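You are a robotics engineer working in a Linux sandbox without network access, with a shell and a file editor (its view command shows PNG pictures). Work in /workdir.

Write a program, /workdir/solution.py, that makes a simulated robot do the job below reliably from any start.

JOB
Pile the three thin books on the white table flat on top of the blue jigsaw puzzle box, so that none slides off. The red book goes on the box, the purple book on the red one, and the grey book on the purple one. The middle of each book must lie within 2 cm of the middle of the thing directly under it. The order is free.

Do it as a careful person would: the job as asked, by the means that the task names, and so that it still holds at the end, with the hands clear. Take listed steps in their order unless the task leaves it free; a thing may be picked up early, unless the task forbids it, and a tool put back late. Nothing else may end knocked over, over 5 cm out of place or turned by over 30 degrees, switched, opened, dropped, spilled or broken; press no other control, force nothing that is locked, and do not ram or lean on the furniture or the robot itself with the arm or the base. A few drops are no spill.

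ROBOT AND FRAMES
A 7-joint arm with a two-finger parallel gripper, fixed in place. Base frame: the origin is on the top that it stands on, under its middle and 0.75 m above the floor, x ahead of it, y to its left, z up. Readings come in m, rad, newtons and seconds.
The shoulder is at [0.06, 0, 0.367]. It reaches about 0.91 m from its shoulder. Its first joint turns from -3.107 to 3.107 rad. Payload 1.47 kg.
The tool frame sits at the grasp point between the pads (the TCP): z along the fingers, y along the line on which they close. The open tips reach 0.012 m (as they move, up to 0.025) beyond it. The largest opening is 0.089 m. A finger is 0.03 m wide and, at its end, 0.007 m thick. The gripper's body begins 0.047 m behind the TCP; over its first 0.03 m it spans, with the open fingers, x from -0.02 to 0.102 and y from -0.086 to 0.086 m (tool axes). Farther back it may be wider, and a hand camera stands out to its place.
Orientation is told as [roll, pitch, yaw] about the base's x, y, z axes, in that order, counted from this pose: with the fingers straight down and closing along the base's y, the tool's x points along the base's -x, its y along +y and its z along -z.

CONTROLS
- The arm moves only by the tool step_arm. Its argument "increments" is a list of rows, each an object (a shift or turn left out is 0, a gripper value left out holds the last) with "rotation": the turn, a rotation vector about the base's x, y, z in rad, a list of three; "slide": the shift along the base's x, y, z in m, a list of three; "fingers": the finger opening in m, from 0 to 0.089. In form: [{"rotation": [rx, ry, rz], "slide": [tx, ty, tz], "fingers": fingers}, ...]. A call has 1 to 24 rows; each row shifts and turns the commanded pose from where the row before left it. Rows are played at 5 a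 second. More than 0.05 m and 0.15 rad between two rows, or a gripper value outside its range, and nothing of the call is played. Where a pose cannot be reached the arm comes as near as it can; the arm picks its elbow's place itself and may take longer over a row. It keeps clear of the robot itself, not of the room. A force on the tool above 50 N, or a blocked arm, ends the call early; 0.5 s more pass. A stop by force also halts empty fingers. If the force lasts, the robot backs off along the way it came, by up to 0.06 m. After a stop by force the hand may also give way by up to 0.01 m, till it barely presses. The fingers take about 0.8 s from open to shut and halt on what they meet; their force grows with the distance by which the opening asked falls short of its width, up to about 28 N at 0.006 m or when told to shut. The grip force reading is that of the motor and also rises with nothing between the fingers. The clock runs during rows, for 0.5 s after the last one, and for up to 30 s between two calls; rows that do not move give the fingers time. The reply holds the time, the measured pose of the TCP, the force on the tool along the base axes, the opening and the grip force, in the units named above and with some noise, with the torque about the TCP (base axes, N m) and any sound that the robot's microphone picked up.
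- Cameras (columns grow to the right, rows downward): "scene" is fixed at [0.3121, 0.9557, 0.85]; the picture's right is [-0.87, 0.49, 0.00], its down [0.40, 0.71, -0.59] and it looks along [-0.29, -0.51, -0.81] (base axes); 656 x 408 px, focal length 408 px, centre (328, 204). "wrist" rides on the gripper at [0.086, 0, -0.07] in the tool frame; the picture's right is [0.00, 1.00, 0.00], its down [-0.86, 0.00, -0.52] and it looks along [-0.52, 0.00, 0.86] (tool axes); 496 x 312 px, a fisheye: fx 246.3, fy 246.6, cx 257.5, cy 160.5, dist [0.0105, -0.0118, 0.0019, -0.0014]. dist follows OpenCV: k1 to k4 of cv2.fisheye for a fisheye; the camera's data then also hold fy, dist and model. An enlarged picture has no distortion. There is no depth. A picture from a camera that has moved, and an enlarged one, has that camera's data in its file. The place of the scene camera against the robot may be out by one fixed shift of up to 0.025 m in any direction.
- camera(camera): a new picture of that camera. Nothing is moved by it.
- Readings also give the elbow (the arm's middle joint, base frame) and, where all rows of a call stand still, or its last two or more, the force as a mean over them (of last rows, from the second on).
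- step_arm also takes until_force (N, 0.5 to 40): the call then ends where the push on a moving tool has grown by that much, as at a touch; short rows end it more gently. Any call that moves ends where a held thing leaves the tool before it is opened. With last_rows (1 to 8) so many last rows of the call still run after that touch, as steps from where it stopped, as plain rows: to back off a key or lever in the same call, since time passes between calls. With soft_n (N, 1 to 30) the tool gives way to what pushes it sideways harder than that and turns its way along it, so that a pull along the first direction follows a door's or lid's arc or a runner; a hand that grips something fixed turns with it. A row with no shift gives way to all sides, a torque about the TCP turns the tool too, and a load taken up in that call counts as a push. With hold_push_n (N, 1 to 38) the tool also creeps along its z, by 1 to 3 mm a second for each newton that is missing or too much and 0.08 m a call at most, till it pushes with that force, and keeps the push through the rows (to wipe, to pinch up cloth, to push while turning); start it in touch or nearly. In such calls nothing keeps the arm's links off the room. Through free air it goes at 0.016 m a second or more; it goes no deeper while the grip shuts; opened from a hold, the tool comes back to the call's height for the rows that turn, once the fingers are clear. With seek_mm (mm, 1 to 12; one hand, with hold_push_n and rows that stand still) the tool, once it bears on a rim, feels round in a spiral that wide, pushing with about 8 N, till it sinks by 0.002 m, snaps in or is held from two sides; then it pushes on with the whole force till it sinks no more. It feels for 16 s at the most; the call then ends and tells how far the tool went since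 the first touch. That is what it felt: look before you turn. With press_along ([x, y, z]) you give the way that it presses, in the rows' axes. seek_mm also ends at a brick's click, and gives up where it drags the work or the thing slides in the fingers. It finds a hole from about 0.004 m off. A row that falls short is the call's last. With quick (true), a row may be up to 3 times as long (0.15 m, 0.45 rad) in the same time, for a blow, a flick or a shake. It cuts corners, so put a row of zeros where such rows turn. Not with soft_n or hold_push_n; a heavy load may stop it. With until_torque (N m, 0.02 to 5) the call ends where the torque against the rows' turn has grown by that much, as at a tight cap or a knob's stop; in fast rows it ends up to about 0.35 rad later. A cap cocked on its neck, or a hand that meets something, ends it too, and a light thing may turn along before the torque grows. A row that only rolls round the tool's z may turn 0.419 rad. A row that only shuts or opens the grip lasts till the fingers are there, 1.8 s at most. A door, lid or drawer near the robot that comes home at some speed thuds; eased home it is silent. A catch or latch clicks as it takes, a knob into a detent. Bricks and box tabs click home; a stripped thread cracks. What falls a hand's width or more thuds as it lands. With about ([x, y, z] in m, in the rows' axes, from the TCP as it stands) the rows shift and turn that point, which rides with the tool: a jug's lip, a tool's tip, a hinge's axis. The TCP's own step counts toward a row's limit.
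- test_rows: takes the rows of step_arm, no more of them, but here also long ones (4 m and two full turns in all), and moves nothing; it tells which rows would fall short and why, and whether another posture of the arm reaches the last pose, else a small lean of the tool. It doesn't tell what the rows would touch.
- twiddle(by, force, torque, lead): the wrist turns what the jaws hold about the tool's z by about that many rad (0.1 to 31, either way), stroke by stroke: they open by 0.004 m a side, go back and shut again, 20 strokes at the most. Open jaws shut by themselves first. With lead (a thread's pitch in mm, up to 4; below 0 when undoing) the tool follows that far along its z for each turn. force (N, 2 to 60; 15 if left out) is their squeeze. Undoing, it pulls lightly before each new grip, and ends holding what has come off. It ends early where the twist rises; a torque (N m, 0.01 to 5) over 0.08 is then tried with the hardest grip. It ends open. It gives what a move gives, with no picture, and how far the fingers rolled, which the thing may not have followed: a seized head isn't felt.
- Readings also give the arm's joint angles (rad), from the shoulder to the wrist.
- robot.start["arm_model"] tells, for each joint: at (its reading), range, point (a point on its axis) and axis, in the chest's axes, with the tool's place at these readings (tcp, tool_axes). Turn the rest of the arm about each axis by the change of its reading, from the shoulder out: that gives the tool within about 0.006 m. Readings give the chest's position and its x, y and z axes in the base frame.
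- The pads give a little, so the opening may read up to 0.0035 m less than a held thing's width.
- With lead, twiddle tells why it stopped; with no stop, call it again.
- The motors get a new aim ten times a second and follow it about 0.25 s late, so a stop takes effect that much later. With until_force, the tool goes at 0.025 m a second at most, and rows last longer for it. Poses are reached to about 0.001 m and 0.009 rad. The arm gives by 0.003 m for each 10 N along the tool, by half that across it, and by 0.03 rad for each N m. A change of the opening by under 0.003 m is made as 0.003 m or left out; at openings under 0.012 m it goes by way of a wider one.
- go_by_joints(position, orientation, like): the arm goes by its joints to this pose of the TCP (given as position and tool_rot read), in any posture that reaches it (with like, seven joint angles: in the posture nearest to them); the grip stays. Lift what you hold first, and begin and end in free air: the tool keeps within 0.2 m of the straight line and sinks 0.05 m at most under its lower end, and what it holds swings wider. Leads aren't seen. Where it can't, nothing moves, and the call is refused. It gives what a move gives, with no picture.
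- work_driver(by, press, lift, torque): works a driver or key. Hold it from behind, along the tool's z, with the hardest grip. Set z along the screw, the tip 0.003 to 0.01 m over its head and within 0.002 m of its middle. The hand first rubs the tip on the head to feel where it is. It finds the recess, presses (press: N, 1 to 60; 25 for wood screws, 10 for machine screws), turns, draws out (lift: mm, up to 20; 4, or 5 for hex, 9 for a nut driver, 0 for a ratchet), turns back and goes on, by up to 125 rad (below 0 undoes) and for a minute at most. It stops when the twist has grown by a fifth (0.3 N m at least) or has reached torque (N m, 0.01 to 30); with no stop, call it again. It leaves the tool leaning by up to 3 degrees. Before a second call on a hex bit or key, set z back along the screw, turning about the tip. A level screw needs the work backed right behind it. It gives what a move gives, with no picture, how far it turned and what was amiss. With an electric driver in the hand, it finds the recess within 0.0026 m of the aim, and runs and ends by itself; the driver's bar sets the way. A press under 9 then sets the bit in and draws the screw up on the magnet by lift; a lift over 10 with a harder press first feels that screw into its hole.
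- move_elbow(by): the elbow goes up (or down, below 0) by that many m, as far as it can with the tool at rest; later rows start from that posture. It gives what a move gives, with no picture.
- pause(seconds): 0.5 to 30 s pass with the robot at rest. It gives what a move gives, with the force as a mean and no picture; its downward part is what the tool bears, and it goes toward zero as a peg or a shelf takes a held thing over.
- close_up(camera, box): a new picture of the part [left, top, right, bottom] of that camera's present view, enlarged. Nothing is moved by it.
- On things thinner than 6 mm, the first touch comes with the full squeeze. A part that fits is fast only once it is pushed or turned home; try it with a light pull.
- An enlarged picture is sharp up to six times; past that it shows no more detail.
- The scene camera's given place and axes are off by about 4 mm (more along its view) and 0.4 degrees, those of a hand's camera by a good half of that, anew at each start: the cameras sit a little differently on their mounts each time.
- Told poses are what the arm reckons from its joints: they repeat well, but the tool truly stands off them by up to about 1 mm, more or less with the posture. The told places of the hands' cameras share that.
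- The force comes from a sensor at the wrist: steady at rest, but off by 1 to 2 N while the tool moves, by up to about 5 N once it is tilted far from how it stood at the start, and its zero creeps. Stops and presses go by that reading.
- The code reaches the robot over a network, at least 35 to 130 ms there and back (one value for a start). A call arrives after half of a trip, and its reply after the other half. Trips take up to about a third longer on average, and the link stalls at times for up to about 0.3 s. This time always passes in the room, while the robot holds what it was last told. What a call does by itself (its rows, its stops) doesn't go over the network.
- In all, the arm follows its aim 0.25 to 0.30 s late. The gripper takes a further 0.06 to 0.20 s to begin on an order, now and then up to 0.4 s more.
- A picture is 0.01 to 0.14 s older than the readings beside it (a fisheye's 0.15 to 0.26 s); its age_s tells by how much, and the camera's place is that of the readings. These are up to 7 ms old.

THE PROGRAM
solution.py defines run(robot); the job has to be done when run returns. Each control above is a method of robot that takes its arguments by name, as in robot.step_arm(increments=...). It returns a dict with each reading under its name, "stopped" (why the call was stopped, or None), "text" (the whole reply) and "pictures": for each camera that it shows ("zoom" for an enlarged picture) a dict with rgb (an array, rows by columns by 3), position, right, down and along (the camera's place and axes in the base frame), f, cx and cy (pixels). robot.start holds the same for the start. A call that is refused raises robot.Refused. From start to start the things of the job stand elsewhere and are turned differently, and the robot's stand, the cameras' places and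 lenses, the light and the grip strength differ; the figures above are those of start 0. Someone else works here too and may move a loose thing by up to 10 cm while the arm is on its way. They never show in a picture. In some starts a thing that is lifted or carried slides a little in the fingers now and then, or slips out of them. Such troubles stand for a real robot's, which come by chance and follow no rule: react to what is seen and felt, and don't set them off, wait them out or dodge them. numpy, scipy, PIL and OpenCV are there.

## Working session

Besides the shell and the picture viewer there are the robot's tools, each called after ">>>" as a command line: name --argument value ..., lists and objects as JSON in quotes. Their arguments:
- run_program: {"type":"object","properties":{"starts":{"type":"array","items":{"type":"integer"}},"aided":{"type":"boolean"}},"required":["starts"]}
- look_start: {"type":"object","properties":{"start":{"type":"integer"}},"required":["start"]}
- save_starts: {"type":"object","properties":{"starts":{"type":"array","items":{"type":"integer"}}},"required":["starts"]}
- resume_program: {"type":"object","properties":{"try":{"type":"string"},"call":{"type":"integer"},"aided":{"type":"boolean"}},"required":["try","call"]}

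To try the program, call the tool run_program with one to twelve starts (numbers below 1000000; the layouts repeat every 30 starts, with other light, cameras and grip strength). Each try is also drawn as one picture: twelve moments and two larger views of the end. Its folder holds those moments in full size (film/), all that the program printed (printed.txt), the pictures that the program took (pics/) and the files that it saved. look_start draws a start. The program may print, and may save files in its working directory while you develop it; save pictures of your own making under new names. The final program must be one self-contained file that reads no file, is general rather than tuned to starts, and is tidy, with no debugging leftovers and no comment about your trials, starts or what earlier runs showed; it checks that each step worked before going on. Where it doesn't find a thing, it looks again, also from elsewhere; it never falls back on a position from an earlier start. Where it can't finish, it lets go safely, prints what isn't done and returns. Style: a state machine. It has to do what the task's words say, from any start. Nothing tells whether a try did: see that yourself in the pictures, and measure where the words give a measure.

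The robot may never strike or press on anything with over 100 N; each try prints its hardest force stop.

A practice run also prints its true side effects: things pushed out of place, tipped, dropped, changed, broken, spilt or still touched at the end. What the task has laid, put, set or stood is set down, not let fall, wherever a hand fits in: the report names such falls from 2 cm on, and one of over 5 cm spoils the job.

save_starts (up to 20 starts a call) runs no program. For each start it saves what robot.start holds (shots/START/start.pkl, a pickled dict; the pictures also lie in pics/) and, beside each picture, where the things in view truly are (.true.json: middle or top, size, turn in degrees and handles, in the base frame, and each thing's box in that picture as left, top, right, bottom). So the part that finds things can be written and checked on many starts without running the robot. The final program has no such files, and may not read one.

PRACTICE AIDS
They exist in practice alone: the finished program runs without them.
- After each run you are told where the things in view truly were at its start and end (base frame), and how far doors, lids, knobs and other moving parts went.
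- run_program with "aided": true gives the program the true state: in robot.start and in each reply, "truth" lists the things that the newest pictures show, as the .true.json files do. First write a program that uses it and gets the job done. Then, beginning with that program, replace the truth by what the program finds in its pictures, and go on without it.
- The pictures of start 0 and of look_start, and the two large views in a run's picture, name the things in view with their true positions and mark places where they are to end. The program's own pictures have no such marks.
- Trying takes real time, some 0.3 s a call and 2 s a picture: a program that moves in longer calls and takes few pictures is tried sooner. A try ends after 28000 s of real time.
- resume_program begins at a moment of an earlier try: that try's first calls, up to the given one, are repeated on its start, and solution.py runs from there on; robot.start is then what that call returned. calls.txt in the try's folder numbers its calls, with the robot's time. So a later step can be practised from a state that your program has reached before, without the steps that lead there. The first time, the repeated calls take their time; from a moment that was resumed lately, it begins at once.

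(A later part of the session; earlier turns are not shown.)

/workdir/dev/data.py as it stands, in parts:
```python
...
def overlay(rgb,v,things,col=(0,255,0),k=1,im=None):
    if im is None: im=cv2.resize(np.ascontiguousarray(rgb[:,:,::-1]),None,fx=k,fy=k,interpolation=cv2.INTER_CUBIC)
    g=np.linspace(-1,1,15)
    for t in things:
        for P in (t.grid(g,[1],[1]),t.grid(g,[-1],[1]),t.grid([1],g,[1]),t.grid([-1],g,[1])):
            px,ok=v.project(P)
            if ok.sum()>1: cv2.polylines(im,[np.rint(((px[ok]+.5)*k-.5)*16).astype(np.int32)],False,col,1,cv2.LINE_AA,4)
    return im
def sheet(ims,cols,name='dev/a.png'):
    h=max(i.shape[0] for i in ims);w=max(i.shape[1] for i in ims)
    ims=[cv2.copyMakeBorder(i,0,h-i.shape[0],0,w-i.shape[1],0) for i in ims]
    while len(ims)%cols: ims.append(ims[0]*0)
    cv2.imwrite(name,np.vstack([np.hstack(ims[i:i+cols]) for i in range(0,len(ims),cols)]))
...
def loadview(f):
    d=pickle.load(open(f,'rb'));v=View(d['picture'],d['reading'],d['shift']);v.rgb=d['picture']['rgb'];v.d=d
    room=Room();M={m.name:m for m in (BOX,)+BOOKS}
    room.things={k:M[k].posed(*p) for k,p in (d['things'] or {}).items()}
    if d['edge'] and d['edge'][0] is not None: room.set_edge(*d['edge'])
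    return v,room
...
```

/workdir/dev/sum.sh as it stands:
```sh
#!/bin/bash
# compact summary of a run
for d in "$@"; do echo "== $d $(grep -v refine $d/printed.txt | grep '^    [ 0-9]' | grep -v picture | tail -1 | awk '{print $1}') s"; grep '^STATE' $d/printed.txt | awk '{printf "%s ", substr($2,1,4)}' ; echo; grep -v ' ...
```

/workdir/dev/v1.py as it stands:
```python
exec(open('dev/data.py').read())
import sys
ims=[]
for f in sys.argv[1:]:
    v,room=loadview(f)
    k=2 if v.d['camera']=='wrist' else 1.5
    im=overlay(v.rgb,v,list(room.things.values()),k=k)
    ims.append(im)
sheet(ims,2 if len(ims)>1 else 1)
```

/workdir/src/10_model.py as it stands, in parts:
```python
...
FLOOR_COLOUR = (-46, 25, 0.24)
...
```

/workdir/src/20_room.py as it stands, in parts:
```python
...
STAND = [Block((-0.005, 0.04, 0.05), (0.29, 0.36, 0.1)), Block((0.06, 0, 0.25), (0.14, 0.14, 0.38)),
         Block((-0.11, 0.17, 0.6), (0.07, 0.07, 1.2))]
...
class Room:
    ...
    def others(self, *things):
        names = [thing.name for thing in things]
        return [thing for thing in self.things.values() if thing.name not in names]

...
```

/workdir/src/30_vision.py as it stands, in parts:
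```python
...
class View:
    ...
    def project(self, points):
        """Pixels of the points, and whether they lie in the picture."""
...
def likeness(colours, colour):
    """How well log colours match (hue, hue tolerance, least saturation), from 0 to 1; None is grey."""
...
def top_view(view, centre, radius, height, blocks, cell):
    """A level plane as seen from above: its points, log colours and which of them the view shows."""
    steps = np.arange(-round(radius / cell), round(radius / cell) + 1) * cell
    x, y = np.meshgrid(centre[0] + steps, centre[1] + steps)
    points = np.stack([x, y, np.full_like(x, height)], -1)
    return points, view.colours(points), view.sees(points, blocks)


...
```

```bash
cd /workdir; dev/sum.sh runs/011_start{2,3,5,6,8}; grep -E '^  END|^[a-z]' runs/011_start2/printed.txt | cut -c1-200 | tail -32
```

```text
== runs/011_start2 433.8 s
surv loca plan slid loca plan gras lift carr lay cent cent cent loca plan slid loca plan reco revi loca plan reco revi loca plan gras lift carr lay cent loca revi cent loca plan slid loca plan gras lift carr lay cent insp let_ 
plan: there is no way to bring the purple book to the pile
plan: there is no way to bring the purple book to the pile
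Done: the three books are piled on the box.
== runs/011_start3 605.8 s
surv loca plan slid loca plan gras lift carr lay cent cent cent loca plan slid loca plan gras lift carr lay cent loca revi cent cent cent cent cent cent cent cent cent cent cent cent cent cent cent cent cent loca plan slid loca plan gras lift carr lay cent insp let_ 
Done: the three books are piled on the box.
== runs/011_start5 296.3 s
surv loca plan slid loca plan gras lift carr lay cent cent loca plan slid loca plan gras lift carr lay cent loca plan slid loca plan gras lift carr lay cent insp let_ 
Done: the three books are piled on the box.
== runs/011_start6 300.2 s
surv loca plan slid loca plan gras lift carr lay cent cent loca plan slid loca plan gras lift carr lay cent loca plan slid loca plan gras lift carr lay cent insp let_ 
Done: the three books are piled on the box.
== runs/011_start8 371.1 s
surv loca plan slid reco revi loca plan slid loca plan gras lift carr lay cent loca plan slid loca plan gras lift carr lay cent reco revi cent reco revi cent reco revi cent reco revi cent reco revi cent reco revi cent reco revi cent reco revi cent reco revi cent reco revi cent reco revi cent reco revi cent reco revi cent let_ 
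slide: something has been moved
centre: something has been moved
centre: something has been moved
centre: something has been moved
centre: something has been moved
centre: something has been moved
centre: something has been moved
centre: something has been moved
centre: something has been moved
centre: something has been moved
centre: something has been moved
centre: something has been moved
centre: something has been moved
centre: something has been moved
centre: something has been moved
Not done: the purple book is off the middle of the red book; the grey book does not lie on the purple book.
  END locate cpu 0.3 red[0.234 0.407 0.072] 81 err[ 0 -3  1] pur[0.26  0.001 0.012] 45 err[ 0 -3 -1] jig[0.228 0.403 0.03 ] -3 err[ 0 -4  0] gre[0.647 0.421 0.011] 45 err[0 0 0]
  END plan cpu 42.5 red[0.234 0.407 0.072] 81 err[ 0 -3  1] pur[0.26  0.001 0.012] 45 err[ 0 -3 -1] jig[0.228 0.403 0.03 ] -3 err[ 0 -4  0] gre[0.647 0.421 0.011] 45 err[0 0 0]
plan: there is no way to bring the purple book to the pile
  END recover cpu 0.0 red[0.234 0.407 0.072] 81 err[ 0 -3  1] pur[0.26  0.001 0.012] 45 err[ 0 -3 -1] jig[0.228 0.403 0.03 ] -3 err[ 0 -4  0] gre[0.647 0.421 0.011] 45 err[0 0 0]
  END review cpu 0.6 red[0.234 0.407 0.072] 81 err[ 0 -3  1] pur[0.26  0.001 0.012] 45 err[ 0 -3 -1] jig[0.228 0.404 0.03 ] -3 err[ 0 -3  0] gre[0.647 0.421 0.011] 45 err[0 0 0]
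  END locate cpu 0.3 red[0.234 0.407 0.072] 81 err[ 0 -3  1] pur[0.26  0.001 0.012] 45 err[ 0 -3 -1] jig[0.228 0.404 0.03 ] -3 err[ 0 -3  0] gre[0.647 0.421 0.011] 45 err[0 0 0]
  END plan cpu 48.1 red[0.234 0.407 0.072] 81 err[ 0 -3  1] pur[0.26  0.001 0.012] 45 err[ 0 -3 -1] jig[0.228 0.404 0.03 ] -3 err[ 0 -3  0] gre[0.647 0.421 0.011] 45 err[0 0 0]
plan: there is no way to bring the purple book to the pile
  END recover cpu 0.0 red[0.234 0.407 0.072] 81 err[ 0 -3  1] pur[0.26  0.001 0.012] 45 err[ 0 -3 -1] jig[0.228 0.404 0.03 ] -3 err[ 0 -3  0] gre[0.647 0.421 0.011] 45 err[0 0 0]
  END review cpu 0.6 red[0.234 0.411 0.072] 82 err[0 1 1] pur[0.26  0.001 0.012] 45 err[ 0 -3 -1] jig[0.226 0.408 0.03 ] -4 err[-2  1  0] gre[0.647 0.421 0.011] 45 err[0 0 0]
  END locate cpu 0.3 red[0.234 0.411 0.072] 82 err[0 1 1] pur[0.264 0.006 0.012] 45 err[ 4  2 -1] jig[0.226 0.408 0.03 ] -4 err[-2  1  0] gre[0.647 0.421 0.011] 45 err[0 0 0]
  END plan cpu 2.8 red[0.234 0.411 0.072] 82 err[0 1 1] pur[0.264 0.006 0.012] 45 err[ 4  2 -1] jig[0.226 0.408 0.03 ] -4 err[-2  1  0] gre[0.647 0.421 0.011] 45 err[0 0 0]
  END grasp cpu 0.3 red[0.234 0.411 0.072] 82 err[0 1 1] pur[0.264 0.006 0.011] 45 err[ 4  2 -1] jig[0.226 0.408 0.03 ] -4 err[-2  1  0] gre[0.647 0.421 0.011] 45 err[0 0 0]
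  END lift cpu 0.0 red[0.234 0.411 0.072] 82 err[0 1 1] pur[0.264 0.006 0.026] 45 err[ 4  2 14] jig[0.226 0.408 0.03 ] -4 err[-2  1  0] gre[0.647 0.421 0.011] 45 err[0 0 0]
  END carry cpu 0.2 red[0.234 0.411 0.072] 82 err[0 1 1] pur[0.223 0.341 0.126] -8 err[10 -4  1] jig[0.226 0.408 0.03 ] -4 err[-2  1  0] gre[0.647 0.421 0.011] 45 err[0 0 0]
  END lay cpu 0.5 red[0.235 0.41  0.072] 82 err[1 0 1] pur[0.214 0.347 0.094] -5 err[0 3 0] jig[0.226 0.408 0.03 ] -4 err[-2  1  0] gre[0.647 0.421 0.011] 45 err[0 0 0]
  END centre cpu 0.6 red[0.235 0.41  0.072] 82 err[1 0 1] pur[0.236 0.41  0.094] -4 err[-1  1  0] jig[0.226 0.408 0.03 ] -4 err[-2  1  0] gre[0.647 0.421 0.011] 45 err[0 0 0]
  END locate cpu 0.4 red[0.269 0.417 0.072] 83 err[35  7  1] pur[0.27  0.417 0.094] -3 err[33  8  0] jig[0.26  0.415 0.03 ] -3 err[32  8  0] gre[0.649 0.423 0.011] 45 err[2 2 0]
  END review cpu 0.7 red[0.269 0.417 0.072] 83 err[35  7  1] pur[0.236 0.41  0.094] -5 err[-1  1  0] jig[0.26  0.415 0.03 ] -3 err[32  8  0] gre[0.649 0.423 0.011] 45 err[2 2 0]
  END centre cpu 0.7 red[0.269 0.417 0.072] 83 err[35  7  1] pur[0.267 0.419 0.094] -3 err[-3  2  0] jig[0.26  0.415 0.03 ] -3 err[32  8  0] gre[0.649 0.423 0.011] 45 err[2 2 0]
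  END locate cpu 0.3 red[0.269 0.417 0.072] 83 err[35  7  1] pur[0.267 0.419 0.094] -3 err[-3  2  0] jig[0.26  0.415 0.03 ] -3 err[32  8  0] gre[0.649 0.423 0.011] 45 err[2 2 0]
  END plan cpu 3.3 red[0.269 0.417 0.072] 83 err[35  7  1] pur[0.267 0.419 0.094] -3 err[-3  2  0] jig[0.26  0.415 0.03 ] -3 err[32  8  0] gre[0.649 0.423 0.011] 45 err[2 2 0]
  END slide cpu 0.3 red[0.269 0.417 0.072] 83 err[35  7  1] pur[0.267 0.419 0.094] -3 err[-3  2  0] jig[0.26  0.415 0.03 ] -3 err[32  8  0] gre[0.522 0.265 0.011] 45 err[-125 -156    0]
  END locate cpu 0.3 red[0.269 0.417 0.072] 83 err[35  7  1] pur[0.267 0.419 0.094] -3 err[-3  2  0] jig[0.26  0.415 0.03 ] -3 err[32  8  0] gre[0.521 0.265 0.011] 45 err[1 3 0]
  END plan cpu 1.0 red[0.269 0.417 0.072] 83 err[35  7  1] pur[0.267 0.419 0.094] -3 err[-3  2  0] jig[0.26  0.415 0.03 ] -3 err[32  8  0] gre[0.521 0.265 0.011] 45 err[1 3 0]
  END grasp cpu 0.3 red[0.269 0.417 0.072] 83 err[35  7  1] pur[0.267 0.419 0.094] -3 err[-3  2  0] jig[0.26  0.415 0.03 ] -3 err[32  8  0] gre[0.521 0.265 0.011] 45 err[1 3 0]
  END lift cpu 0.0 red[0.269 0.417 0.072] 83 err[35  7  1] pur[0.267 0.419 0.094] -3 err[-3  2  0] jig[0.26  0.415 0.03 ] -3 err[32  8  0] gre[0.52  0.266 0.026] 45 err[ 0  4 15]
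  END carry cpu 0.2 red[0.269 0.417 0.072] 83 err[35  7  1] pur[0.267 0.419 0.094] -3 err[-3  2  0] jig[0.26  0.415 0.03 ] -3 err[32  8  0] gre[0.335 0.416 0.148] 87 err[ 8 -1  1]
  END lay cpu 0.7 red[0.269 0.417 0.072] 83 err[35  7  1] pur[0.267 0.419 0.094] -3 err[-3  2  0] jig[0.26  0.415 0.03 ] -3 err[32  8  0] gre[0.328 0.418 0.117] 85 err[-1  1  0]
  END centre cpu 0.7 red[0.269 0.417 0.072] 83 err[35  7  1] pur[0.267 0.419 0.094] -3 err[-2  2  0] jig[0.26  0.415 0.03 ] -3 err[32  8  0] gre[0.268 0.42  0.117] 85 err[-1  2  0]
  END inspect cpu 0.5 red[0.269 0.417 0.072] 83 err[35  7  1] pur[0.267 0.419 0.094] -3 err[-2  2  0] jig[0.26  0.415 0.03 ] -3 err[32  8  0] gre[0.268 0.417 0.117] 86 err[-1 -1  0]
  END let_go cpu 0.0 red[0.269 0.417 0.072] 83 err[35  7  1] pur[0.267 0.419 0.094] -3 err[-2  2  0] jig[0.26  0.415 0.03 ] -3 err[32  8  0] gre[0.268 0.417 0.117] 86 err[-1 -1  0]
```

```bash
cd /workdir; python3 dev/v1.py runs/011_start4/view002.pkl runs/011_start4/view004.pkl runs/011_start4/view007.pkl runs/011_start4/view001.pkl; grep -E 'picture' runs/011_start4/printed.txt | cut -c1-30 | head -9
```

```text
      picture 1 scene [('red',
      picture 2 wrist [('red',
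      picture 3 scene [('red',
      picture 4 wrist [('red',
      picture 5 scene [('red',
      picture 6 wrist [('red',
      picture 7 wrist [('red',
      picture 8 wrist [('red',
      picture 9 wrist [('red',
```

View /workdir/dev/a.png

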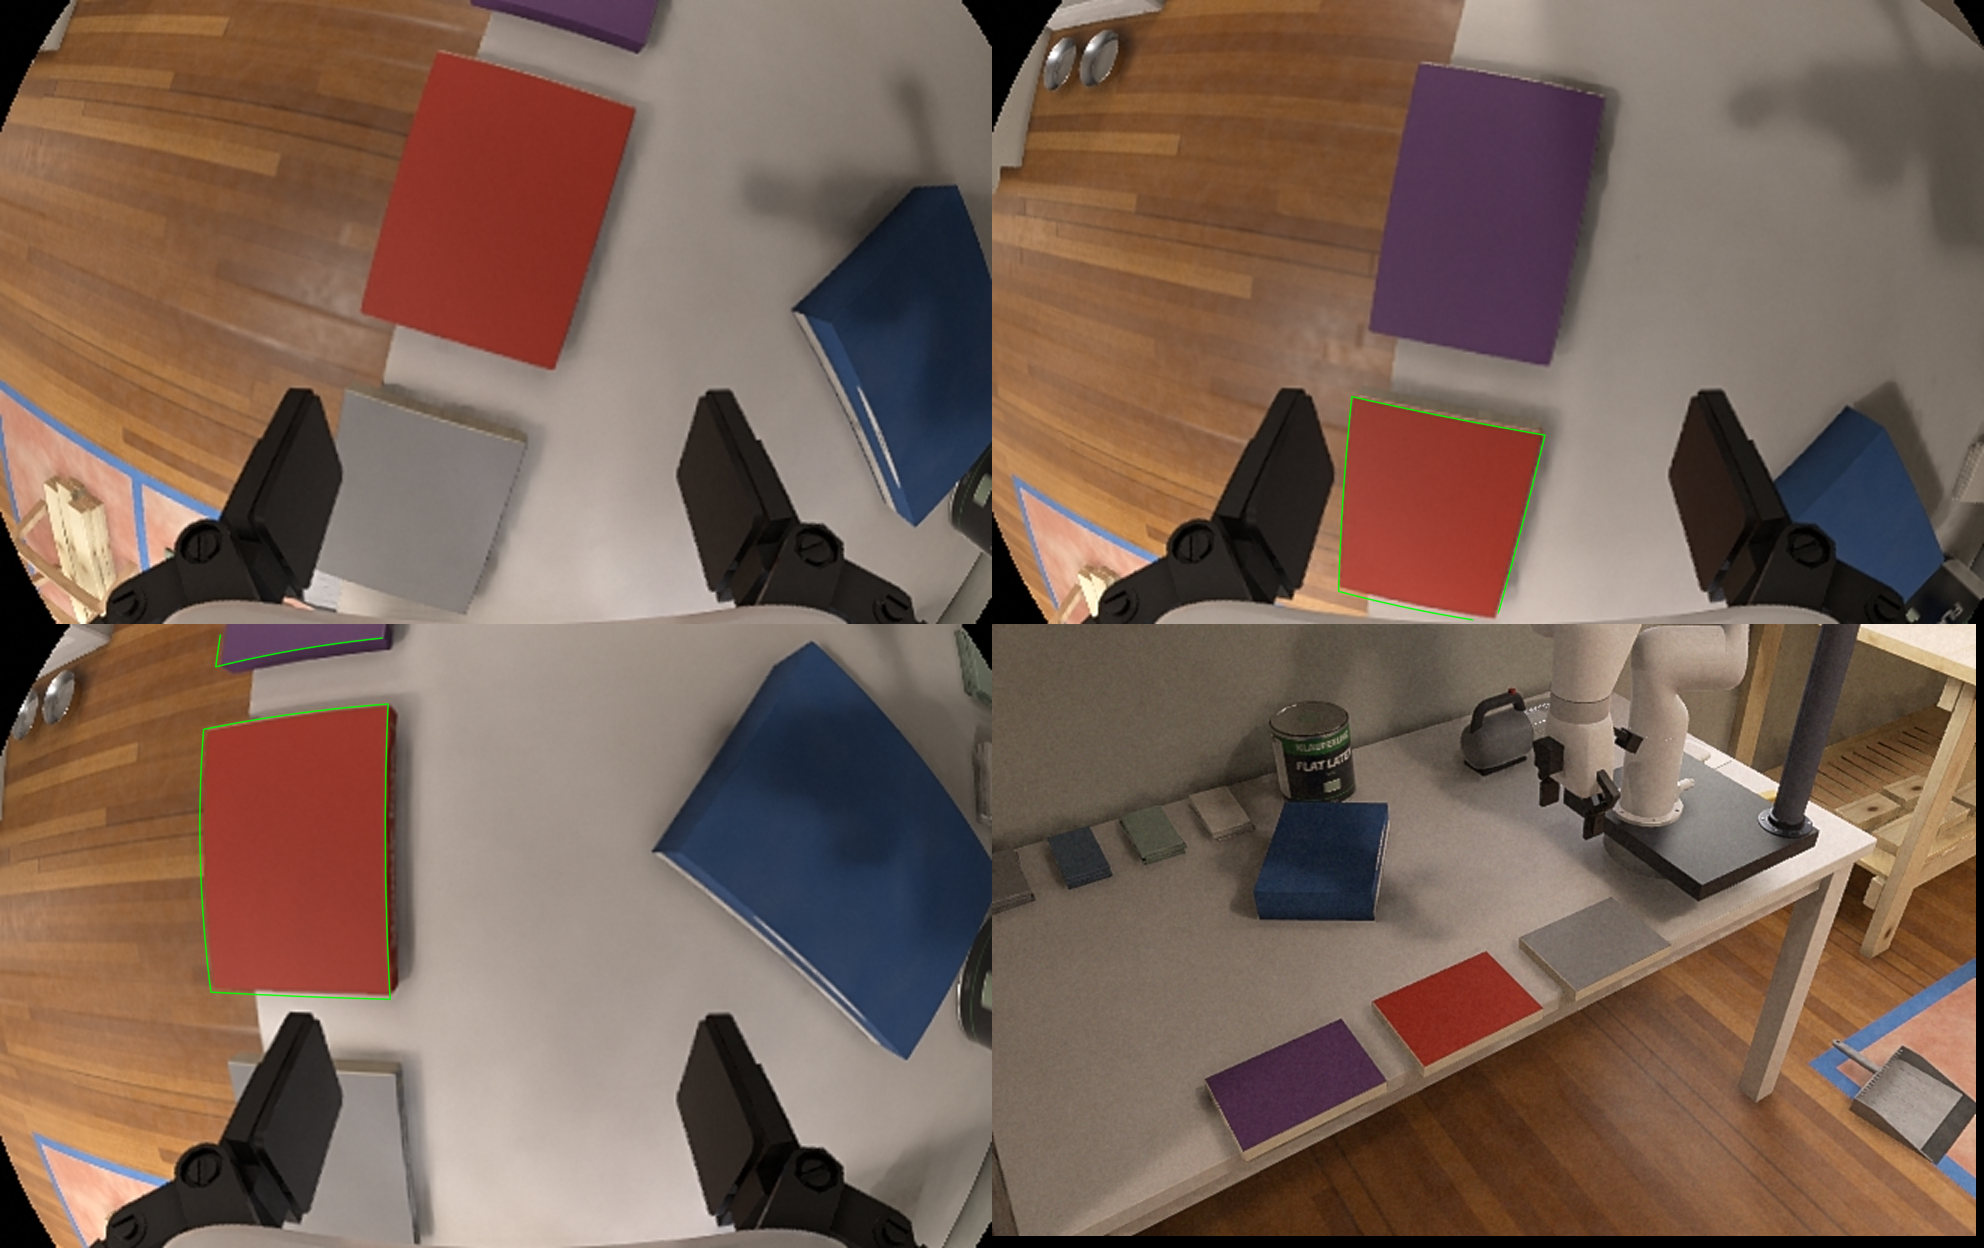

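```bash
cd /workdir; grep -n -B8 'END locate cpu 0.4 red\[0.269' runs/011_start2/printed.txt | cut -c1-120; grep -E -B6 'END locate' runs/011_start3/printed.txt | grep -E 'picture|jig span' | cut -c1-100 | tail -12; grep EDGE runs/011_*/printed.txt
```

```text
383-    318.0 go_by_joints {'dq': 0.02} p[0.5965, 0.4432, 0.2064] r[0.002, 0.365, 2.711] F[-1.3, 0.5, -0.1] M[-0.05, -0.
384-    319.1 pause {} p[0.5966, 0.4435, 0.2059] r[0.0, 0.366, 2.712] F[-1.0, 0.3, -0.1] M[-0.04, -0.15, 0.01] w0.0000 g
385-      picture 51 wrist [('red', [0.234, 0.41, 0.071], 90), ('jig', [0.228, 0.407, 0.03], 0), ('pur', [0.237, 0.409, 
386-        refine gre span 0.025 -> [0.649 0.423 0.011] 44.7 score 0.85 moved 3
387-      picture 52 scene [('red', [0.234, 0.41, 0.071], 90), ('jig', [0.228, 0.407, 0.03], 0), ('pur', [0.237, 0.409, 
388-        refine jig span 0.006 -> [0.228 0.398 0.03 ] -4.0 score 0.03 moved 11
389-        refine jig span 0.025 -> [0.298 0.373 0.03 ] -92.3 score 0.49 moved 3
390-        refine jig span 0.025 -> [0.26  0.415 0.03 ] -2.6 score 0.56 moved 4
391:  END locate cpu 0.4 red[0.269 0.417 0.072] 83 err[35  7  1] pur[0.27  0.417 0.094] -3 err[33  8  0] jig[0.26  0.415
        refine jig span 0.006 -> [0.393 0.449 0.03 ] -24.3 score 0.30 moved 2
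        refine jig span 0.025 -> [0.436 0.446 0.03 ] -23.9 score 0.53 moved 8
        refine jig span 0.025 -> [0.456 0.393 0.03 ] 65.8 score 0.55 moved 5
      picture 99 wrist [('red', [0.407, 0.45, 0.071], 90), ('jig', [0.393, 0.446, 0.03], 0), ('pur',
      picture 100 scene [('red', [0.407, 0.45, 0.071], 90), ('jig', [0.393, 0.446, 0.03], 0), ('pur'
        refine jig span 0.006 -> [0.393 0.45  0.03 ] -24.4 score 0.38 moved 2
        refine jig span 0.025 -> [0.43  0.433 0.03 ] -24.3 score 0.35 moved 9
        refine jig span 0.025 -> [0.451 0.38  0.03 ] -114.1 score 0.46 moved 15
      picture 103 wrist [('red', [0.407, 0.45, 0.071], 90), ('jig', [0.393, 0.446, 0.03], 0), ('pur'
      picture 104 scene [('red', [0.407, 0.45, 0.071], 90), ('jig', [0.393, 0.446, 0.03], 0), ('pur'
        refine jig span 0.006 -> [0.394 0.45  0.03 ] -24.4 score 0.43 moved 2
        refine jig span 0.025 -> [0.429 0.433 0.03 ] -24.6 score 0.57 moved 18
runs/011_start2/printed.txt:  EDGE -44.86 0.2109 shift [-0.0047 -0.0072 -0.0237]
runs/011_start3/printed.txt:  EDGE -44.74 0.2615 shift [ 0.0083  0.0071 -0.0063]
runs/011_start5/printed.txt:  EDGE 0.44 0.3108 shift [-0.005   0.0005 -0.0155]
runs/011_start6/printed.txt:  EDGE -44.82 0.2612 shift [-0.0034  0.0043 -0.0123]
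runs/011_start8/printed.txt:  EDGE -44.52 0.2652 shift [ 0.0028  0.0034 -0.0141]
```

```bash
cd /workdir; cat > dev/v3.py <<'E'
# zoom on a thing: v3.py name files...
exec(open('dev/data.py').read())
import sys
ims=[]
for f in sys.argv[2:]:
    v,room=loadview(f)
    t=[t for k,t in room.things.items() if k.startswith(sys.argv[1])][0]
    k=4
    im=overlay(v.rgb,v,list(room.things.values()),k=k)
    c=(v.project(t.centre)[0]*k).astype(int);r=330 if v.d['camera']=='scene' else 600
    im=cv2.copyMakeBorder(im,r,r,r,r,0)[max(c[1],0):max(c[1],0)+2*r,max(c[0],0):max(c[0],0)+2*r]
    ims.append(cv2.resize(im,(600,600)))
sheet(ims,min(3,len(ims)))
E
python3 dev/v3.py jig runs/011_start2/view052.pkl runs/011_start3/view100.pkl runs/011_start8/view093.pkl
```

```text
(no output)
```

View /workdir/dev/a.png

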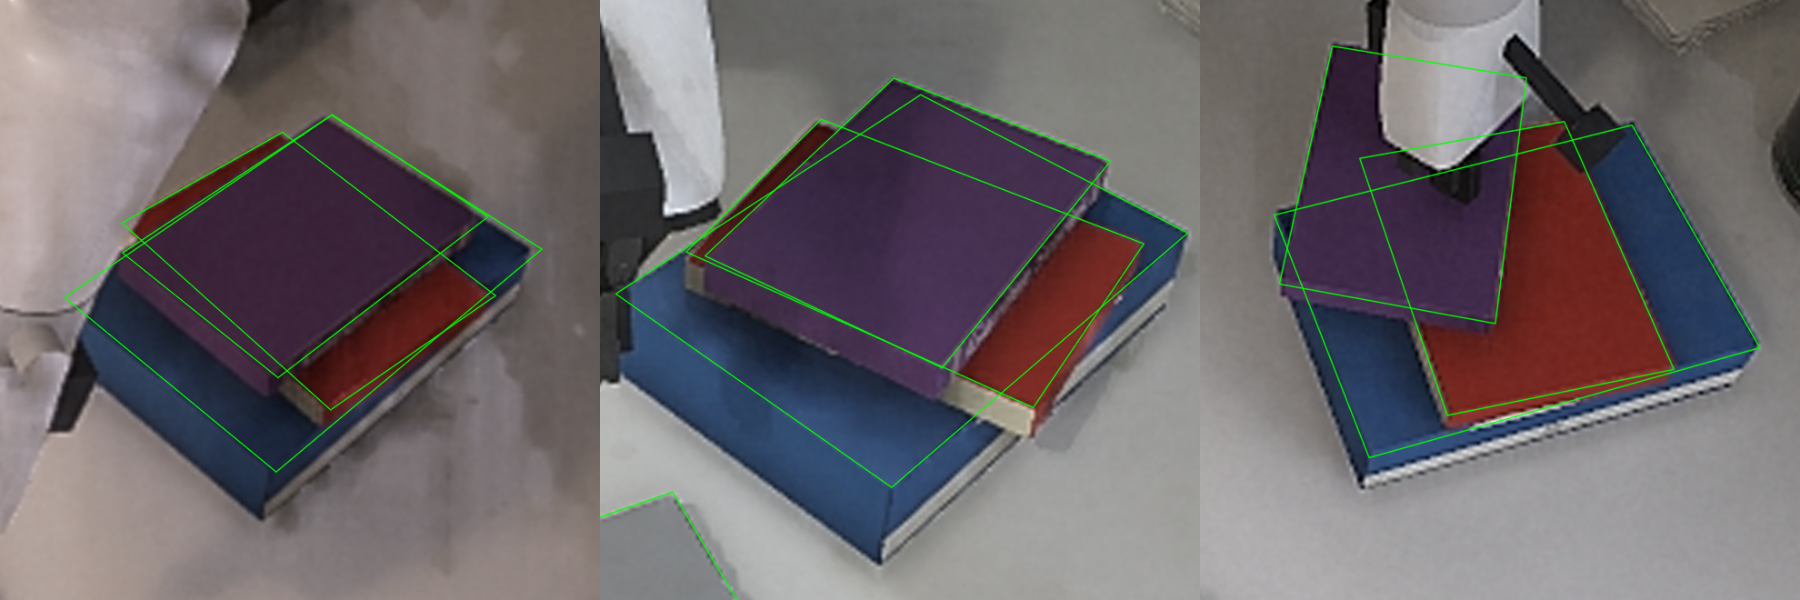

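```bash
cd /workdir; grep -E '^  END|^[a-z]' runs/011_start3/printed.txt | cut -c1-170 | sed -n '10,14p;21,32p'; grep -v refine runs/011_start3/printed.txt | awk '/STATE centre/{n++} n==2' | cut -c1-190
```

```text
  END lay cpu 0.4 red[0.476 0.403 0.072] 71 err[0 3 1] pur[0.326 0.027 0.012] 45 err[ 1 -1 -1] jig[0.392 0.448 0.03 ] -25 err[0 3 0] gre[0.685 0.389 0.011] 45 err[3 3 0]
  END centre cpu 0.8 red[0.403 0.45  0.072] 77 err[0 2 1] pur[0.326 0.027 0.012] 45 err[ 1 -1 -1] jig[0.392 0.448 0.03 ] -25 err[0 3 0] gre[0.685 0.389 0.011] 45 err[3 3 
  END centre cpu 1.2 red[0.402 0.45  0.072] 77 err[-1  2  1] pur[0.326 0.027 0.012] 45 err[ 1 -1 -1] jig[0.392 0.448 0.03 ] -25 err[0 3 0] gre[0.685 0.389 0.011] 45 err[3
  END centre cpu 1.2 red[0.402 0.45  0.072] 77 err[-1  2  1] pur[0.326 0.027 0.012] 45 err[ 1 -1 -1] jig[0.392 0.448 0.03 ] -25 err[0 3 0] gre[0.685 0.389 0.011] 45 err[3
  END locate cpu 0.9 red[0.402 0.45  0.072] 77 err[-1  2  1] pur[0.326 0.027 0.012] 45 err[ 1 -1 -1] jig[0.392 0.448 0.03 ] -25 err[0 3 0] gre[0.685 0.389 0.011] 45 err[3
  END carry cpu 0.4 red[0.402 0.45  0.072] 77 err[-1  2  1] pur[0.386 0.385 0.125] -13 err[-1 -2 -1] jig[0.392 0.448 0.03 ] -25 err[0 3 0] gre[0.685 0.389 0.011] 45 err[3
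  END lay cpu 0.7 red[0.402 0.448 0.072] 76 err[-1  0  1] pur[0.386 0.389 0.094] -14 err[0 4 0] jig[0.392 0.448 0.03 ] -25 err[0 3 0] gre[0.685 0.389 0.011] 45 err[3 3 0]
  END centre cpu 0.8 red[0.402 0.448 0.072] 76 err[-1  0  1] pur[0.403 0.448 0.094] -19 err[0 4 0] jig[0.392 0.448 0.03 ] -25 err[0 3 0] gre[0.685 0.389 0.011] 45 err[3 3
  END locate cpu 0.4 red[0.456 0.403 0.072] 166 err[ 53 -45   1] pur[0.456 0.404 0.094] 71 err[ 53 -40   0] jig[0.456 0.393 0.03 ] 66 err[ 64 -52   0] gre[0.685 0.389 0.0
  END review cpu 1.4 red[0.456 0.403 0.072] 166 err[ 53 -45   1] pur[0.403 0.448 0.094] 161 err[0 4 0] jig[0.456 0.393 0.03 ] 66 err[ 64 -52   0] gre[0.685 0.389 0.011] 4
  END centre cpu 1.1 red[0.401 0.451 0.072] 76 err[-2  3  1] pur[0.457 0.406 0.094] 176 err[-1  4  0] jig[0.456 0.393 0.03 ] 66 err[ 64 -52   0] gre[0.685 0.389 0.011] 45
  END centre cpu 1.1 red[0.437 0.425 0.072] 61 err[-1  3  1] pur[0.479 0.37  0.094] 164 err[-1  4  0] jig[0.456 0.393 0.03 ] 66 err[ 63 -52   0] gre[0.685 0.389 0.011] 45
  END centre cpu 0.8 red[0.441 0.415 0.072] 58 err[-1  3  1] pur[0.479 0.361 0.094] 161 err[0 4 0] jig[0.456 0.393 0.03 ] 66 err[ 63 -52   0] gre[0.685 0.389 0.011] 45 er
  END centre cpu 0.8 red[0.442 0.416 0.072] 57 err[-1  4  1] pur[0.479 0.361 0.094] 161 err[0 4 0] jig[0.456 0.393 0.03 ] 66 err[ 63 -52   0] gre[0.685 0.389 0.011] 45 er
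  END centre cpu 0.9 red[0.442 0.415 0.072] 57 err[-1  3  1] pur[0.479 0.361 0.094] 161 err[0 4 0] jig[0.456 0.393 0.03 ] 66 err[ 63 -52   0] gre[0.685 0.389 0.011] 45 er
  END centre cpu 0.8 red[0.447 0.402 0.072] 52 err[-1  2  1] pur[0.478 0.345 0.094] 155 err[0 4 0] jig[0.394 0.447 0.03 ] -25 err[1 2 0] gre[0.685 0.389 0.011] 45 err[3 3
  END centre cpu 0.8 red[0.431 0.434 0.072] 66 err[-1  3  1] pur[0.476 0.385 0.094] 169 err[-1  4  0] jig[0.393 0.448 0.03 ] -25 err[0 3 0] gre[0.685 0.389 0.011] 45 err[
STATE centre 0
    112.7 go_by_joints {'dq': 0.01} p[0.4093, 0.4591, 0.159] r[-0.005, 0.176, -2.218] F[-0.1, -0.5, -0.1] M[0.07, -0.02, 0.01] w0.0000 g23 q[1.04, 0.48, -0.13, 1.97, 0.12, 0.52, -0.09] 
    113.5 step_arm {'n': 1} p[0.4094, 0.4589, 0.1595] r[-0.005, 0.178, -2.218] F[-0.4, -0.2, 0.0] M[0.03, -0.07, -0.01] w0.0000 g22 q[1.04, 0.48, -0.13, 1.98, 0.12, 0.52, -0.09] 
    117.4 step_arm {'until_force': 4, 'n': 15} p[0.4097, 0.4594, 0.109] r[0.003, 0.173, -2.217] F[0.4, -0.4, 1.4] M[0.04, -0.07, 0.0] w0.0000 g23 q[1.03, 0.59, -0.11, 1.97, 0.13, 0.42, -0.09
      picture 24 wrist [('red', [0.403, 0.448, 0.071], 90), ('jig', [0.392, 0.445, 0.03], 0), ('pur', [0.325, 0.028, 0.012], 90), ('gre', [0.682, 0.386, 0.011], 90)]
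      picture 25 scene [('red', [0.403, 0.448, 0.071], 90), ('jig', [0.392, 0.445, 0.03], 0), ('pur', [0.325, 0.028, 0.012], 90), ('gre', [0.682, 0.386, 0.011], 90)]
    120.0 step_arm {'hold_push_n': 10.0, 'n': 5} p[0.4037, 0.458, 0.1089] r[0.007, 0.185, -2.218] F[3.8, -0.6, 6.4] M[0.06, -0.08, 0.02] w0.0000 g23 q[1.04, 0.58, -0.11, 2.0, 0.13, 0.39, -0.
    120.9 step_arm {'hold_push_n': 10.0, 'n': 1} p[0.3999, 0.4572, 0.1088] r[0.009, 0.187, -2.22] F[5.0, -1.3, 8.8] M[0.0, -0.1, 0.04] w0.0000 g23 q[1.05, 0.57, -0.11, 2.01, 0.12, 0.38, -0.0
    122.3 step_arm {'n': 4} p[0.3935, 0.4562, 0.1513] r[0.004, 0.171, -2.213] F[-0.3, -0.2, -0.1] M[0.02, -0.05, -0.01] w0.0000 g22 q[1.06, 0.47, -0.12, 2.02, 0.1, 0.49, -0.06] 
    123.8 go_by_joints {'dq': 0.03} p[0.3604, 0.4033, 0.2663] r[0.0, 0.366, -2.213] F[-0.4, -0.6, 0.0] M[0.07, -0.04, 0.0] w0.0000 g22 q[0.96, -0.01, -0.03, 2.38, -0.0, 0.4, 0.0] 
    125.0 pause {} p[0.3604, 0.4036, 0.267] r[0.0, 0.365, -2.213] F[-0.5, -0.3, 0.3] M[0.01, -0.05, 0.0] w0.0000 g23 q[0.96, -0.01, -0.03, 2.38, -0.0, 0.41, 0.0] 
      picture 26 wrist [('red', [0.403, 0.448, 0.071], 90), ('jig', [0.392, 0.445, 0.03], 0), ('pur', [0.325, 0.028, 0.012], 90), ('gre', [0.682, 0.386, 0.011], 90)]
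  END centre cpu 1.2 red[0.402 0.45  0.072] 77 err[-1  2  1] pur[0.326 0.027 0.012] 45 err[ 1 -1 -1] jig[0.392 0.448 0.03 ] -25 err[0 3 0] gre[0.685 0.389 0.011] 45 err[3 3 0]
```

```bash
cd /workdir; cat > dev/t7.py <<'E'
exec(open('dev/data.py').read())
vs=[loadview(f'runs/011_start4/view00{i}.pkl') for i in (2,4,6,7)]
things=vs[-1][1].others();ims=[]
for v,_ in vs:
    points, colours, seen = top_view(v, v.eye, 0.3, 0.0, things + STAND, .004)
    floor, table = (np.float32(likeness(colours, colour) * seen) for colour in (FLOOR_COLOUR, None))
    im=np.dstack([table,table,floor])*255
    ims.append(cv2.resize(np.hstack([im,(np.exp(colours)[...,::-1]-6)*seen[...,None]]).astype(np.uint8),None,fx=2.5,fy=2.5,interpolation=0))
    r,b=colours[...,0]-colours[...,1],colours[...,2]-colours[...,1]
    m=seen&(points[...,1]<.1)&(points[...,1]>0)
    if m.any(): print(np.percentile(np.hypot(r,b)[m],[10,50,90,99]))
sheet(ims,2)
E
python3 dev/t7.py
```

```text
[0.082 0.101 0.107 0.113]
[0.097 0.103 0.113 0.121]
[0.082 0.101 0.118 0.481]
[0.082 0.101 0.107 0.125]
```

View /workdir/dev/a.png

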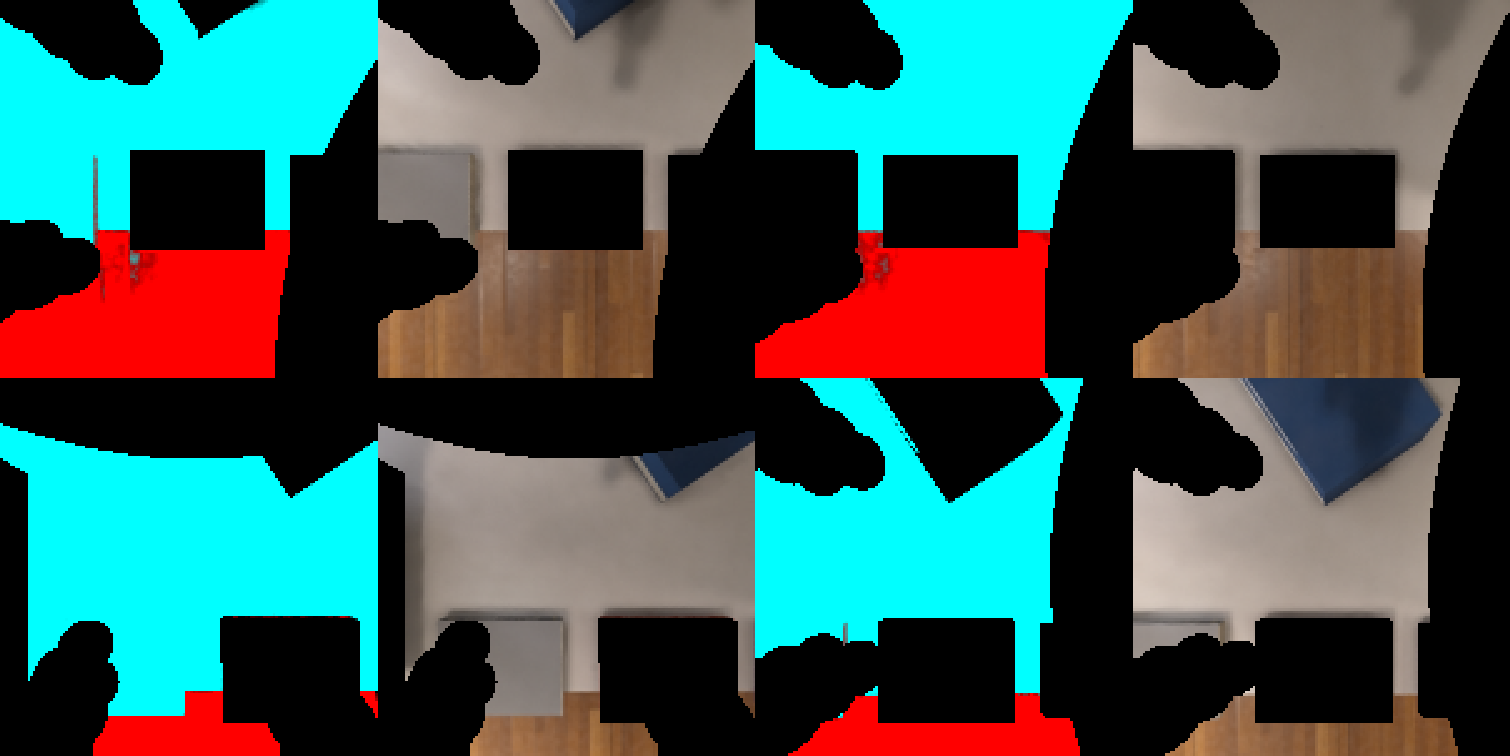

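```bash
cd /workdir; cat > dev/t7.py <<'E'
exec(open('dev/data.py').read())
fs=[f'runs/011_start4/view{i:03d}.pkl' for i in range(2,11)]
vs=[x for x in map(loadview,fs) if x[0].d['camera']=='wrist']
things=vs[-1][1].others();ims=[]
for v,_ in vs:
    points, colours, seen = top_view(v, v.eye, 0.3, 0.0, things + STAND, .004)
    floor, table = (cv2.erode(np.float32(likeness(colours, colour) * seen), np.ones((2, 2), np.uint8)) for colour in (FLOOR_COLOUR, None))
    floor = cv2.morphologyEx(floor, cv2.MORPH_OPEN, np.ones((3, 3), np.uint8))
    vote = table * (cv2.dilate(floor, np.ones((15, 15), np.uint8)) > 0.5) - 8 * floor
    m=points[...,1]<.205
    print(v.eye,vote[m&(vote>0)].sum(),vote[m&(vote<0)].sum(),points[m&(vote<-1)].mean(0) if (m&(vote<-1)).any() else '')
    ims.append(cv2.resize(v.rgb[...,::-1],None,fx=1,fy=1))
sheet(ims,3)
E
python3 dev/t7.py; grep -E 'refine jig|picture' runs/011_start4/printed.txt | cut -c1-90 | head -24
```

```text
[0.538 0.146 0.362] 108.00906 0.0 
[0.792 0.145 0.363] 101.0 0.0 
[0.398 0.005 0.34 ] 161.6171 0.0 
[0.548 0.005 0.34 ] 55.0 0.0 
[ 0.555 -0.253  0.399] 0.0 -441.92975 [ 0.638 -0.371  0.   ]
[0.677 0.163 0.351] 40.0 -126.85955 [0.389 0.155 0.   ]
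[0.676 0.164 0.352] 97.08934 -323.13388 [0.382 0.152 0.   ]
      picture 1 scene [('red', [0.55, 0.16, 0.012], 90), ('jig', [0.553, -0.26, 0.03], 0),
      picture 2 wrist [('red', [0.55, 0.16, 0.012], 90), ('jig', [0.553, -0.26, 0.03], 0),
      picture 3 scene [('red', [0.55, 0.16, 0.012], 90), ('jig', [0.553, -0.26, 0.03], 0),
      picture 4 wrist [('red', [0.55, 0.16, 0.012], 90), ('jig', [0.553, -0.26, 0.03], 0),
      picture 5 scene [('red', [0.55, 0.16, 0.012], 90), ('jig', [0.553, -0.26, 0.03], 0),
      picture 6 wrist [('red', [0.55, 0.16, 0.012], 90), ('jig', [0.553, -0.26, 0.03], 0),
      picture 7 wrist [('red', [0.55, 0.16, 0.012], 90), ('jig', [0.553, -0.26, 0.03], 0),
        refine jig span 0.025 -> [ 0.555 -0.255  0.03 ] 55.8 score 0.86 moved 9
        refine jig span 0.025 -> [ 0.611 -0.247  0.03 ] -34.3 score 0.38 moved 6
        refine jig span 0.025 -> [ 0.542 -0.2    0.03 ] -34.6 score 0.30 moved 3
        refine jig span 0.025 -> [ 0.5   -0.264  0.03 ] -34.7 score 0.33 moved 4
        refine jig span 0.025 -> [ 0.668 -0.17   0.03 ] 25.8 score 0.00 moved 3
      picture 8 wrist [('red', [0.55, 0.16, 0.012], 90), ('jig', [0.553, -0.26, 0.03], 0),
        refine jig span 0.025 -> [ 0.556 -0.259  0.03 ] 55.7 score 0.95 moved 4
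      picture 9 wrist [('red', [0.55, 0.16, 0.012], 90), ('jig', [0.553, -0.26, 0.03], 0),
      picture 10 wrist [('red', [0.55, 0.16, 0.012], 90), ('jig', [0.553, -0.26, 0.03], 0)
      picture 11 wrist [('red', [0.55, 0.16, 0.012], 90), ('jig', [0.553, -0.26, 0.03], 0)
      picture 12 wrist [('red', [0.55, 0.16, 0.012], 90), ('jig', [0.553, -0.26, 0.03], 0)
      picture 13 wrist [('red', [0.55, 0.16, 0.012], 90), ('jig', [0.553, -0.26, 0.03], 0)
      picture 14 wrist [('red', [0.55, 0.16, 0.012], 90), ('jig', [0.553, -0.26, 0.03], 0)
      picture 15 wrist [('red', [0.55, 0.16, 0.012], 90), ('jig', [0.553, -0.26, 0.03], 0)
      picture 16 wrist [('red', [0.55, 0.16, 0.012], 90), ('jig', [0.553, -0.26, 0.03], 0)
      picture 17 wrist [('red', [0.55, 0.16, 0.012], 90), ('jig', [0.553, -0.26, 0.03], 0)
      picture 18 wrist [('red', [0.55, 0.16, 0.012], 90), ('jig', [0.553, -0.26, 0.03], 0)
```

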